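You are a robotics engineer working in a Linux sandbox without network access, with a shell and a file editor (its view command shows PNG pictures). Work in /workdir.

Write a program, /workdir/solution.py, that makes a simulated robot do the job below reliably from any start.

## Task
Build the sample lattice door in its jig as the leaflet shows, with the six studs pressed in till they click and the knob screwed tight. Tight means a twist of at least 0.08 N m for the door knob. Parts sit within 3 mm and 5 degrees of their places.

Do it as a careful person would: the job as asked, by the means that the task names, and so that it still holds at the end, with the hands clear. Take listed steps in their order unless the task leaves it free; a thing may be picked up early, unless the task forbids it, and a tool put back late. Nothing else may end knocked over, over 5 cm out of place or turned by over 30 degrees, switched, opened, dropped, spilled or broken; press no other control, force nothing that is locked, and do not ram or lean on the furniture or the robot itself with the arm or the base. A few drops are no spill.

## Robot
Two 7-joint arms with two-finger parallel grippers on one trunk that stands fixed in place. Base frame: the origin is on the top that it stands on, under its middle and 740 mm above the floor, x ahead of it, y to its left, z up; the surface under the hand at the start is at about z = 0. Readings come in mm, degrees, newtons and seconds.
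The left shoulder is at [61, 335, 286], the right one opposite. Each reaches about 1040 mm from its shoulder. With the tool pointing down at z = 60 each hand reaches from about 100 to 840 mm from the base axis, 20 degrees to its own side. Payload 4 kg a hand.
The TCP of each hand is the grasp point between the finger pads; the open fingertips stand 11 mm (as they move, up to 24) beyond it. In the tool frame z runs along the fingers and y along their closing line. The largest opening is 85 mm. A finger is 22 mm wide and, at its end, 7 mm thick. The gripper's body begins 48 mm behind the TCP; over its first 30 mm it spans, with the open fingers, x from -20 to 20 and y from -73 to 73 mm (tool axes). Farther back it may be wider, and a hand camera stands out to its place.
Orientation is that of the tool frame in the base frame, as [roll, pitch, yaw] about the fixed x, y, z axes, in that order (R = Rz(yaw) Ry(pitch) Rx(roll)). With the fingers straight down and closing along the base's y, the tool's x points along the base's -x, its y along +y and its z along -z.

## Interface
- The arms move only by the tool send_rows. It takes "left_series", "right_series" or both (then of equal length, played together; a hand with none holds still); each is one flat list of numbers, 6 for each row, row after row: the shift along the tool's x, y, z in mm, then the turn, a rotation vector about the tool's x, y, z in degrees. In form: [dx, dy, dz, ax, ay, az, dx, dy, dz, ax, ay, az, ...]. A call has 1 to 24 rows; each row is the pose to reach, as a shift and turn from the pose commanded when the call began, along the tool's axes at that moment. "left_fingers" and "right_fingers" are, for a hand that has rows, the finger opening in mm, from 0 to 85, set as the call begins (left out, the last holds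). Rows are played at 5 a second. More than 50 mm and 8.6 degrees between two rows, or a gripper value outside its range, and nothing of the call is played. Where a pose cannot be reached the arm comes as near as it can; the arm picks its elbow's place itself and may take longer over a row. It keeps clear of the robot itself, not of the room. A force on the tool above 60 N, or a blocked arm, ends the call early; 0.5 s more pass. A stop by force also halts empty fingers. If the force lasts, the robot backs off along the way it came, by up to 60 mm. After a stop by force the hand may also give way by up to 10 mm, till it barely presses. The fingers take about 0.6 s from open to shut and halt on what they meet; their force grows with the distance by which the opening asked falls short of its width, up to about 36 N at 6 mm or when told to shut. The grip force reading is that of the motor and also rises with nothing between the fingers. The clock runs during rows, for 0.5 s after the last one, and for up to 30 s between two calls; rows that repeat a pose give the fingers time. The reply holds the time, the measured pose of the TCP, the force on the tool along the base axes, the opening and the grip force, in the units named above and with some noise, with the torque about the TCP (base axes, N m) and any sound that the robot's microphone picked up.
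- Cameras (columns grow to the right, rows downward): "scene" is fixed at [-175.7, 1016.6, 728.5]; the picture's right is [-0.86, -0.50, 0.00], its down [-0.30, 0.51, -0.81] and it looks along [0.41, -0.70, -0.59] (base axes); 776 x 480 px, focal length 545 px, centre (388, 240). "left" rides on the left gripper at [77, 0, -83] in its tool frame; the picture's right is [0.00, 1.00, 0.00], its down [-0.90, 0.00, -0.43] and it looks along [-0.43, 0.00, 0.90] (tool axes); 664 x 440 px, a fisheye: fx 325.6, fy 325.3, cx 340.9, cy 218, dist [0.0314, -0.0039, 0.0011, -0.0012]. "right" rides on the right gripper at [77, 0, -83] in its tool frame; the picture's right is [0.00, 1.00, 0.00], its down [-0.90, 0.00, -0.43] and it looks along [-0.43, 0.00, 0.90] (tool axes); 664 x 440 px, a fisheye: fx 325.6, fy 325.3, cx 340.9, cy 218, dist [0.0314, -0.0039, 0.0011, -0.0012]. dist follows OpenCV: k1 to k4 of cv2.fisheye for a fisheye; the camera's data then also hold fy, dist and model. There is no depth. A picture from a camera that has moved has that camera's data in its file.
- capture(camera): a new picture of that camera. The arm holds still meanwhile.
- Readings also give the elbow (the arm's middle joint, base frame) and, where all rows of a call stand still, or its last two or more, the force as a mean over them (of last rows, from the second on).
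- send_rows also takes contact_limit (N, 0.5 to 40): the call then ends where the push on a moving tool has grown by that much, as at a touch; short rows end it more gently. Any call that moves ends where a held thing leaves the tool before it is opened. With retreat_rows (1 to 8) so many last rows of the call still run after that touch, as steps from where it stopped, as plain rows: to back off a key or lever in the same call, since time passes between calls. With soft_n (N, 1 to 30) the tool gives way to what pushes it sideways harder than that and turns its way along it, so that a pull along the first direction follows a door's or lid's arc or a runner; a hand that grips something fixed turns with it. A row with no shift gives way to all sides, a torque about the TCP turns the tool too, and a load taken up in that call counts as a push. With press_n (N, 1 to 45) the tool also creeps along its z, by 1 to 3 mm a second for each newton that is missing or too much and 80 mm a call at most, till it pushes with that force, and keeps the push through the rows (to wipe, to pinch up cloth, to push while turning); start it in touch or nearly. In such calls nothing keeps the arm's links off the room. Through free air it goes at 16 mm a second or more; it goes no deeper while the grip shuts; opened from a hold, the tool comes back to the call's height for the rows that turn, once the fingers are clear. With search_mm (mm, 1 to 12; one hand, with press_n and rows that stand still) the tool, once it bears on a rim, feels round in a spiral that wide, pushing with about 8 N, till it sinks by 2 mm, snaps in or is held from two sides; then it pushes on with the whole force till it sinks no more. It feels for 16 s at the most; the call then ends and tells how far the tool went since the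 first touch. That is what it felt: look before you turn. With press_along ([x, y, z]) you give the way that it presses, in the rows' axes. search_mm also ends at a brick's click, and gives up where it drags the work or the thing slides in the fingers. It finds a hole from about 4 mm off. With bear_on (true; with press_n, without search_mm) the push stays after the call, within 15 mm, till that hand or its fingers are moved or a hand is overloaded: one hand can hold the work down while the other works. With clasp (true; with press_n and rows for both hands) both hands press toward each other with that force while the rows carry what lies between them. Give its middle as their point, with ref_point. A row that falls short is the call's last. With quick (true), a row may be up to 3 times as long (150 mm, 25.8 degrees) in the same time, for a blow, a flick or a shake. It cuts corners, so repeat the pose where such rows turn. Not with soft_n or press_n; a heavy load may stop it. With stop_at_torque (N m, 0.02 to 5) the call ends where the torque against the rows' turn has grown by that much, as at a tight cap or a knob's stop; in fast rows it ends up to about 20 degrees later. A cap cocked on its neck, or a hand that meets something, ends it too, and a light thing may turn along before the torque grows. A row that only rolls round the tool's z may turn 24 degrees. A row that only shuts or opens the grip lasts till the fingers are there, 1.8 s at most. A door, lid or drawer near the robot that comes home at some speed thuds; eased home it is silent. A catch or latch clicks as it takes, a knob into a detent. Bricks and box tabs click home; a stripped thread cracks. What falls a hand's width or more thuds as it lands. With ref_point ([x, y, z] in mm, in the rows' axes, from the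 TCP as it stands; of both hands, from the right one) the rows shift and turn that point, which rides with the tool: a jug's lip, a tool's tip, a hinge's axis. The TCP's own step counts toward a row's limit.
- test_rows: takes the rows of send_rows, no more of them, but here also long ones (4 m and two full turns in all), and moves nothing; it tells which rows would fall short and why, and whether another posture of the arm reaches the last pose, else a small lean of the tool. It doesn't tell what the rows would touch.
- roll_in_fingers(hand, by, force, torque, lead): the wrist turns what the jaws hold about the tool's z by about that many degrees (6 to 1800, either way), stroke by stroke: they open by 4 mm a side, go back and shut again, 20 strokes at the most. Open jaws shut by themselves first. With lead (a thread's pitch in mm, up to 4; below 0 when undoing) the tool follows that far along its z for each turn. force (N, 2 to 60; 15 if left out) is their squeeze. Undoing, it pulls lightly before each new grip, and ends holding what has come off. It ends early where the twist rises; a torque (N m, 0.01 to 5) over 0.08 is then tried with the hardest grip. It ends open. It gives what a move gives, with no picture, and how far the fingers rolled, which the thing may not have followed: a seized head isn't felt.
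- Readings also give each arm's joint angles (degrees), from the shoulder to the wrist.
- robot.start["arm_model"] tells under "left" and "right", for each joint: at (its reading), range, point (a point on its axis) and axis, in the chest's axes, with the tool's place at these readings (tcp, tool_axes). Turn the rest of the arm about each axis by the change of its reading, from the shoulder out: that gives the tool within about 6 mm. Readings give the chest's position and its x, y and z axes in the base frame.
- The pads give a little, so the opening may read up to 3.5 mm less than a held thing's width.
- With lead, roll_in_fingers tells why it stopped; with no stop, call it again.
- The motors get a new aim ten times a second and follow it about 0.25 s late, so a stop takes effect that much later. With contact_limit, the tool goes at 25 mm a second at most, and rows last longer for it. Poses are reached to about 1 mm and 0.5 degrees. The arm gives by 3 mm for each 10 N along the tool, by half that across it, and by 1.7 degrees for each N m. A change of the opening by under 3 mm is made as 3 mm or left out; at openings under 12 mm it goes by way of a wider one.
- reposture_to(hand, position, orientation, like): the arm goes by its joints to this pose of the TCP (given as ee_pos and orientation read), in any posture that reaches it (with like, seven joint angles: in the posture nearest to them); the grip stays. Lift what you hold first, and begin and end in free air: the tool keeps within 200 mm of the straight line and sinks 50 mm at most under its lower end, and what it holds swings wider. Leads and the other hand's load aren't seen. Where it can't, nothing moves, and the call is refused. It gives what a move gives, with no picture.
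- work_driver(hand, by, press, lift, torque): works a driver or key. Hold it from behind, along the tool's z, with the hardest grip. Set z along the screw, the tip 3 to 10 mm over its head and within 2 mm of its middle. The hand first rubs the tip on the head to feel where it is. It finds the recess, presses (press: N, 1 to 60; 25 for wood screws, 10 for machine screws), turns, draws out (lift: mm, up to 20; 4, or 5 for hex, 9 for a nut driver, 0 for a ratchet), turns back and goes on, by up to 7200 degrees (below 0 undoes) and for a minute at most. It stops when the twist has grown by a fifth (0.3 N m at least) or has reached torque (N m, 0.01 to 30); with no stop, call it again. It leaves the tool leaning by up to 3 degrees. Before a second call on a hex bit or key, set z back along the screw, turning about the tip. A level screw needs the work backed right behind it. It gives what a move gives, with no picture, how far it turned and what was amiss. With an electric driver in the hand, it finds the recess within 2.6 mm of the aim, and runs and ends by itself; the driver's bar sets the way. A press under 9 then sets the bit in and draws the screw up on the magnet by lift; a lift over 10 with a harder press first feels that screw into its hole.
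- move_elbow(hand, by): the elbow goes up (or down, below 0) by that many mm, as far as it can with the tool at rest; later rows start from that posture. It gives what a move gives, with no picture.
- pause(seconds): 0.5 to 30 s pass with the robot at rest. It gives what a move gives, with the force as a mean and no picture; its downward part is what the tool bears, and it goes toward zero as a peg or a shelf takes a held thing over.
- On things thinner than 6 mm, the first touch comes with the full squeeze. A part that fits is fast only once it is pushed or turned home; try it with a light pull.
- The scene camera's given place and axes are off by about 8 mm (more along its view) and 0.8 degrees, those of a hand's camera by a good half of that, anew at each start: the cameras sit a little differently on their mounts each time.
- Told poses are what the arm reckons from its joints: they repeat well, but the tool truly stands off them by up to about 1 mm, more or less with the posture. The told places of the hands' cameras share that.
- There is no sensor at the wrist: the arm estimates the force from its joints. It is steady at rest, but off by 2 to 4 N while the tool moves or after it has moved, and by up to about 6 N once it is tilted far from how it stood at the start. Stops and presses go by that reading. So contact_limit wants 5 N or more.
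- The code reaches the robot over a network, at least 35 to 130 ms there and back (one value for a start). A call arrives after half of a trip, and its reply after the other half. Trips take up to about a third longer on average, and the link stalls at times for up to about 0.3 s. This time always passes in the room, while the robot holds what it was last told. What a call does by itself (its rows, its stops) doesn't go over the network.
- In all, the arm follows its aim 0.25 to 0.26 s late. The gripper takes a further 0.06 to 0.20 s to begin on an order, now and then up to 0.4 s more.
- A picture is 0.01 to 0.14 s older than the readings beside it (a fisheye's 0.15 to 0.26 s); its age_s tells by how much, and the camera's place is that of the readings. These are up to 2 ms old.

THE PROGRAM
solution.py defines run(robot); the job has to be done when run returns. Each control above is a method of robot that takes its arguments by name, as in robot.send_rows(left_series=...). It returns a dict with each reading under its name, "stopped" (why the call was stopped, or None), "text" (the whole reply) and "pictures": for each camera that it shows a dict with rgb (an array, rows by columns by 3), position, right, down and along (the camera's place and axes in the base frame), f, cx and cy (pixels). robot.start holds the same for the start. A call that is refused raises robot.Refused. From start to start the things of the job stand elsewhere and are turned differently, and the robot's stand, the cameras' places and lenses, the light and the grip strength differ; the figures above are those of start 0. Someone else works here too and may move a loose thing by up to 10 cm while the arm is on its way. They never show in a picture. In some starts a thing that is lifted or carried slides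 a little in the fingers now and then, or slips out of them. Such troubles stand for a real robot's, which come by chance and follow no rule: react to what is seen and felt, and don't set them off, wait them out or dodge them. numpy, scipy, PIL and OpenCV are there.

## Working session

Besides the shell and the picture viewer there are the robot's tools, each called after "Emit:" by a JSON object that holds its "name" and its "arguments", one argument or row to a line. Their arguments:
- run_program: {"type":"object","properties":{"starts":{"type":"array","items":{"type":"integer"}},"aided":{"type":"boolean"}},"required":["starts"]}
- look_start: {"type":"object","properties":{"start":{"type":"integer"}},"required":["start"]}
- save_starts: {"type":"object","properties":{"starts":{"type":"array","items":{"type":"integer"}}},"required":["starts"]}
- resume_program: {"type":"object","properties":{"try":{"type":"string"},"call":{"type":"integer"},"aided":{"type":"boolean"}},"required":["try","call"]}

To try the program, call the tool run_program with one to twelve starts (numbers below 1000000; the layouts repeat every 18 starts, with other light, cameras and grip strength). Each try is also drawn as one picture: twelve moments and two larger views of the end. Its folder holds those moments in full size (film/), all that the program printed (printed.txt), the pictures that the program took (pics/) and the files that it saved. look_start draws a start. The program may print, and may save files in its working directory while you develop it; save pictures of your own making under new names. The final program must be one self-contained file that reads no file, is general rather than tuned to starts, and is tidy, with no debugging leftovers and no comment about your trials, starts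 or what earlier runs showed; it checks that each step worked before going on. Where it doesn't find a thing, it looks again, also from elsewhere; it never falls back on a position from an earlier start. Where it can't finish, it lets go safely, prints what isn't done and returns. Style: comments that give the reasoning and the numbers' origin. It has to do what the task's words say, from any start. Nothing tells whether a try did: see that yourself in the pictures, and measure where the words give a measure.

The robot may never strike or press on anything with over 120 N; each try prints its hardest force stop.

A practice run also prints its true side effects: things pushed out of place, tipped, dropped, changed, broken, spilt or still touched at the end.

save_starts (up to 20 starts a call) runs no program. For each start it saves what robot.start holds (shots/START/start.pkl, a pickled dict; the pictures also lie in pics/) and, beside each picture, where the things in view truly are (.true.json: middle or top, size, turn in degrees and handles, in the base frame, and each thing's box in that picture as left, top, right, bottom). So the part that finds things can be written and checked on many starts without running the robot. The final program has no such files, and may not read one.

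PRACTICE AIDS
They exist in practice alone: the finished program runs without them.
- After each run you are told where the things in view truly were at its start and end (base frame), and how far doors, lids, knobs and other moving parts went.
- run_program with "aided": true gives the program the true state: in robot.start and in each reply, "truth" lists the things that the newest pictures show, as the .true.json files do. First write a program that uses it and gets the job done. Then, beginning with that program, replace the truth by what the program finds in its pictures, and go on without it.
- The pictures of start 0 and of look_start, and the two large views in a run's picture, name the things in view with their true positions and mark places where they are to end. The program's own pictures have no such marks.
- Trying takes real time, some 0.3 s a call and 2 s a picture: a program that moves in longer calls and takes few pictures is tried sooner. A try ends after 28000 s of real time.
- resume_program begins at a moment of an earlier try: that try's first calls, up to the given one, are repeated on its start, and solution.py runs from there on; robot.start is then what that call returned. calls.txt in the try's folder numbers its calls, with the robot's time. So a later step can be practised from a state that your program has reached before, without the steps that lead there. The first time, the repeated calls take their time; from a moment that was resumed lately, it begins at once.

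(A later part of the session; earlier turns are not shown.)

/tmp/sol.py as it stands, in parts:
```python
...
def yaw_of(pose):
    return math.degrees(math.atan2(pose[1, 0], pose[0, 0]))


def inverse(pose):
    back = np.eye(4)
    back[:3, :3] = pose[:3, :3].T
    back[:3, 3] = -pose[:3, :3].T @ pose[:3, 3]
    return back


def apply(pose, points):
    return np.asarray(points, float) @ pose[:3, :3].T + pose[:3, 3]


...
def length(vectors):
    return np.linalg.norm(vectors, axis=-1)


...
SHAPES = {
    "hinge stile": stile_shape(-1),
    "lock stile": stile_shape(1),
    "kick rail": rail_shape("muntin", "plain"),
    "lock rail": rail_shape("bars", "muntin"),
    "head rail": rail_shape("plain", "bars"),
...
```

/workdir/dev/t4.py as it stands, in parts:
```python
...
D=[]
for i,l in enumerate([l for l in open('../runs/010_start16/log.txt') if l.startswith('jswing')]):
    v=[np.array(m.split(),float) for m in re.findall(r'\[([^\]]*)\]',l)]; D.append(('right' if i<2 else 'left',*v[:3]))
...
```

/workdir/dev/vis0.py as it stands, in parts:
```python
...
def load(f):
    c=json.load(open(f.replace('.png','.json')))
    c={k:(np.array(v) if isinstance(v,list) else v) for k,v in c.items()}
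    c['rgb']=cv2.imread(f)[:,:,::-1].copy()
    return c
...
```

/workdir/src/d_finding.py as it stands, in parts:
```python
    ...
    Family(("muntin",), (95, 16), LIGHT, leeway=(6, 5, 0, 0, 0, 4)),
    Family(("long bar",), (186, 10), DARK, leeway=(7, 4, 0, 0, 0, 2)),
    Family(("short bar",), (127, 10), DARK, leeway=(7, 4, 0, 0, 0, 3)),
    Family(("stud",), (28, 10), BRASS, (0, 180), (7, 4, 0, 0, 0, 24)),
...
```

```bash
cd /workdir/dev; cat > t10.py <<'E'
from lib import *
N={'raised panel':'panel','long lattice bar':'long bar','short lattice bar':'short bar','door stud':'stud'}
for d in sorted(glob.glob('../runs/012_*')):
    S=d.split('start')[1]; st=pickle.load(open(d+'/state.pk','rb')); seen={}
    for f in glob.glob(f'../shots/{S}/pics/*.true.json'):
        for t in json.load(open(f))['things']: seen[tuple(t['centre'])]=N.get(t['name'],t['name'])
    E=[];bad=[]
    for c,n in seen.items():
        k,T=min(st['loose'],key=lambda e:length(e[1][:2,3]-c[:2])); b=SHAPES[k].boxes; m=apply(T,(b.min((0,2))+b.max((0,2)))/2)
        e=length(m[:2]-c[:2]); E.append(e)
        if k!=n.replace('door ','') or e>2.5: bad.append((n,k,round(e,1)))
    L=inverse(st['jig'])@st['leaflet']; q=[float(l.split()[-1]) for l in open(d+'/log.txt') if ' found ' in l]
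    print(S,st['jig'][:3,3],round(yaw_of(st['jig']),2),'leaf',L[:2,3].round(),round(yaw_of(L),1),'err',round(np.median(E),1),'minq',min(q),bad)
E
python3 t10.py; grep -h mounts ../runs/012_start{5,16,15}/log.txt; grep -h "  \. " ../runs/012_start16/log.txt | sed -n 5,12p | cut -c1-150
```

```text
0 [324.6 120.6  -0. ] -89.96 leaf [ -0. 210.] -0.0 err 1.1 minq 0.55 [('hinge stile', 'hinge stile', np.float64(3.4))]
1 [325.  320.9  -0.1] -89.92 leaf [ 11. 200.] -1.8 err 0.9 minq 0.58 [('lock rail', 'head rail', np.float64(0.7))]
10 [323.5 519.8   0.2] -89.98 leaf [ 20. 220.] -1.5 err 1.5 minq 0.55 [('hinge stile', 'hinge stile', np.float64(2.9))]
13 [324.7 220.2  -0.1] -89.98 leaf [  1. 210.] -1.7 err 1.0 minq 0.47 []
15 [324.5 420.    0.1] -90.0 leaf [ 49. 205.] 4.7 err 0.7 minq 0.58 [('hinge stile', 'hinge stile', np.float64(2.7))]
16 [325.5  19.8  -0.2] -89.93 leaf [ 30. 215.] -1.4 err 1.2 minq 0.53 []
17 [ 324.6 -130.5   -0.2] -89.98 leaf [ 20. 210.] -3.1 err 1.2 minq 0.59 [('stud', 'stud', np.float64(5.8))]
5 [224.6 620.4   0. ] -89.96 leaf [ 59. 215.] 1.6 err 0.8 minq 0.44 [('short bar', 'panel', np.float64(201.3))]
8 [324.3 -80.5  -0.2] -90.05 leaf [ 19. 215.] -1.3 err 1.5 minq 0.56 []
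  31.7 mounts [ 1.  -0.5  1.3 -0.1 -0.4 -0. ] [0. 0. 0. 0. 0. 0.] [224.9 620.7   0. ]
  89.8 mounts [ 1.1 -0.3  1.3 -0.1 -0.3 -0.3] [-1.5  0.2 -0.9 -0.1  0.   0.5] [224.9 620.7   0. ]
  89.8 mounts [ 1.  -0.8  1.1 -0.2 -0.4 -0.2] [-1.9  0.5 -0.8 -0.1  0.   0.5] [224.6 620.4   0. ]
  34.9 mounts [ 2.8  0.4 -3.2  0.1  0.1 -0.2] [0. 0. 0. 0. 0. 0.] [325.5  20.2  -0. ]
  72.3 mounts [ 2.8  0.3 -3.1  0.1  0.2 -0.5] [-0.5  2.1  0.4  0.1 -0.1  0.1] [325.8  19.9  -0. ]
  94.7 mounts [ 2.9  0.4 -3.1  0.2  0.1 -0.4] [-0.6  2.4  0.4  0.2 -0.1  0.2] [325.5  19.8  -0.2]
  33.3 mounts [ 2.8  0.1  5.1 -0.2 -0.3  0. ] [0. 0. 0. 0. 0. 0.] [324.5 420.    0. ]
  94.0 mounts [ 3.3  0.2  5.  -0.1 -0.3 -0.2] [ 1.9 -5.3 -2.6  0.1 -0.2  0.1] [324.8 420.3   0.1]
 103.0 mounts [ 2.7 -0.2  4.9 -0.2 -0.1  0. ] [ 2.2 -5.2 -2.9 -0.  -0.3  0.3] [324.5 420.    0.1]
  13.4   . r [ 359.7 -329.3  289.6] d [-0.2  0.6 -0.4] 0.2 F [0.8 2.9 1.7] w 85.2  [ -7   1  -7 109   0  70   0] 
  14.4   . r [ 360.3 -330.7  290.6] d [ 0.4 -0.8  0.6] 0.4 F [0.2 0.9 0.5] w 85.2  [ -7   1  -7 109   0  70   1] 
  18.4   . r [ 174.2 -648.8  261.4] d [-2.   0.6  1.4] 0.4 F [0.9 1.7 0.5] w 85.2  [-45   7  29 108  -4  65   5] 
  19.4   . r [ 176.3 -649.4  259.4] d [ 0.1 -0.  -0.6] 0.2 F [0.2 1.7 0.6] w 85.2  [-45   8  29 108  -4  65   5] 
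  24.0   . l [367.8 127.9 133.7] d [ 0.8 -0.9  0.3] 0.2 F [-0.4 -0.5 -0.1] w 85.2 {'left_fi': 85.0} [ -2  31 -36 111   7  49 107] 
  24.9   . l [366.9 129.5 134. ] d [-0.1  0.7  0.6] 0.2 F [ 0.  -0.2 -0.3] w 85.2  [ -2  30 -36 111   7  49 107] 
  28.8   . l [317.7  99.1 122.7] d [ 0.2  0.2 -0.2] 0.3 F [-1.2  0.3 -1.5] w 85.2 {'left_fi': 85.0} [ -3  25 -27 129 -32  29  54] 
  29.7   . l [317.5  98.2 122.9] d [-0.  -0.7  0. ] 0.4 F [-1.2  0.4 -2. ] w 85.2  [ -2  25 -27 129 -32  29  54] 
```

```bash
cd /workdir; grep -A22 "^on pin" runs/011_start16/log.txt | cut -c1-330; grep -h "^press\|^touch" runs/010_start16/log.txt | cut -c1-200 | head -6
```

```text
on pin 596.2 d [0.2 0.4 4.5] [0.24, 0.21, -0.24] F [0.4, 0.5, 1.5] M [0.08, 0.11, 0.13] w 24.5 41.4 STOP 
pressed 597.6 d [0.2 0.4 4.4] [0.24, 0.21, -0.24] F [0.2, -0.1, 4.3] M [0.06, 0.14, 0.13] w 24.5 41.7  
turned 599.9 d [0.5 0.4 4.3] [0.23, 0.01, -60.04] F [-1.8, -0.3, 7.6] M [-0.15, -0.23, 0.08] w 24.5 40.9  
turned 602.0 d [0.5 0.4 4.2] [0.24, 0.0, -120.04] F [-1.9, -0.4, 3.6] M [-0.09, -0.17, 0.01] w 24.5 41.9  
roll 636.1 d [-0.5 -0.3  3.9] [0.24, 0.24, -120.34] F [-0.2, -0.9, 0.6] M [0.24, 0.1, -0.04] w 36.0 0.0  ['fingers rolled: 360.0', 'strokes: 4']
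 axes: [[1.0, 0.0, 0.0], [0.0, 1.0, 0.0], [0.0, 0.0, 1.0]]
fingers rolled: 360.0
strokes: 4 [ 74.8  32.4 -18.6 113.7  17.   36.2 105.3]
roll 668.4 d [ 0.5 -0.4  3.1] [0.36, 0.36, -120.04] F [-0.2, 0.5, 0.8] M [0.01, 0.06, -0.05] w 36.0 0.0  ['fingers rolled: 360.0', 'strokes: 4']
 axes: [[1.0, 0.0, 0.0], [0.0, 1.0, 0.0], [0.0, 0.0, 1.0]]
fingers rolled: 360.0
strokes: 4 [ 75.3  32.5 -19.5 113.8  17.9  36.1 104.1]
roll 700.8 d [-0.2  0.4  2.9] [1.45, 0.24, -120.34] F [-0.4, 0.8, 1.4] M [-0.09, 0.03, -0.01] w 36.0 0.0  ['fingers rolled: 360.0', 'strokes: 4']
 axes: [[1.0, 0.0, 0.0], [0.0, 1.0, 0.0], [0.0, 0.0, 1.0]]
fingers rolled: 360.0
strokes: 4 [ 76.5  32.4 -20.5 114.5  18.4  35.  104.3]
roll 732.5 d [ 0.2 -0.7  3. ] [1.7, 0.47, -120.84] F [-0.9, 2.0, -0.3] M [-0.28, -0.12, -0.22] w 35.6 0.1  ['fingers rolled: 360.0', 'strokes: 3']
 axes: [[1.0, 0.0, 0.0], [0.0, 1.0, 0.0], [0.0, 0.0, 1.0]]
fingers rolled: 360.0
strokes: 3 [ 76.9  32.3 -21.1 114.9  19.   34.6 104. ]
roll 763.7 d [ 0.2 -1.4  3.2] [2.43, 0.46, -121.13] F [0.9, 0.7, 0.8] M [-0.11, 0.29, -0.23] w 35.6 0.1  ['fingers rolled: 360.0', 'strokes: 3']
 axes: [[1.0, 0.0, 0.0], [0.0, 1.0, 0.0], [0.0, 0.0, 1.0]]
fingers rolled: 360.0
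touch 410.2 d [ 0.2 -0.7  0.3] [0.02, -0.14, 0.12] F [-0.1, 0.7, 1.7] M [0.03, -0.24, -0.08] w 0.0 33.6 STOP 
press 10 412.0 d [ 0.7 -1.   0.1] [-0.11, -0.3, 0.03] F [-0.8, 0.9, 8.9] M [0.05, -0.19, 0.0] w 0.0 32.0  
press 20 413.8 d [ 0.8 -1.  -1. ] [-0.03, -0.36, 0.03] F [-2.1, 4.3, 19.6] M [0.03, -0.06, 0.01] w 0.0 31.4  ['heard: snap']
press 30 415.5 d [ 0.8 -1.  -1.1] [0.05, -0.42, 0.03] F [-4.1, 5.9, 28.6] M [0.1, -0.01, 0.01] w 0.0 32.5  
press 45 417.3 d [ 0.8 -1.1 -1.2] [0.13, -0.48, 0.03] F [-7.3, 9.2, 45.9] M [0.17, 0.15, 0.02] w 0.0 32.2  
touch 454.7 d [-0.1  0.6  0.3] [-0.14, -0.02, -0.09] F [-0.3, 0.6, 1.1] M [0.13, -0.4, 0.12] w 0.0 34.3 STOP 
```

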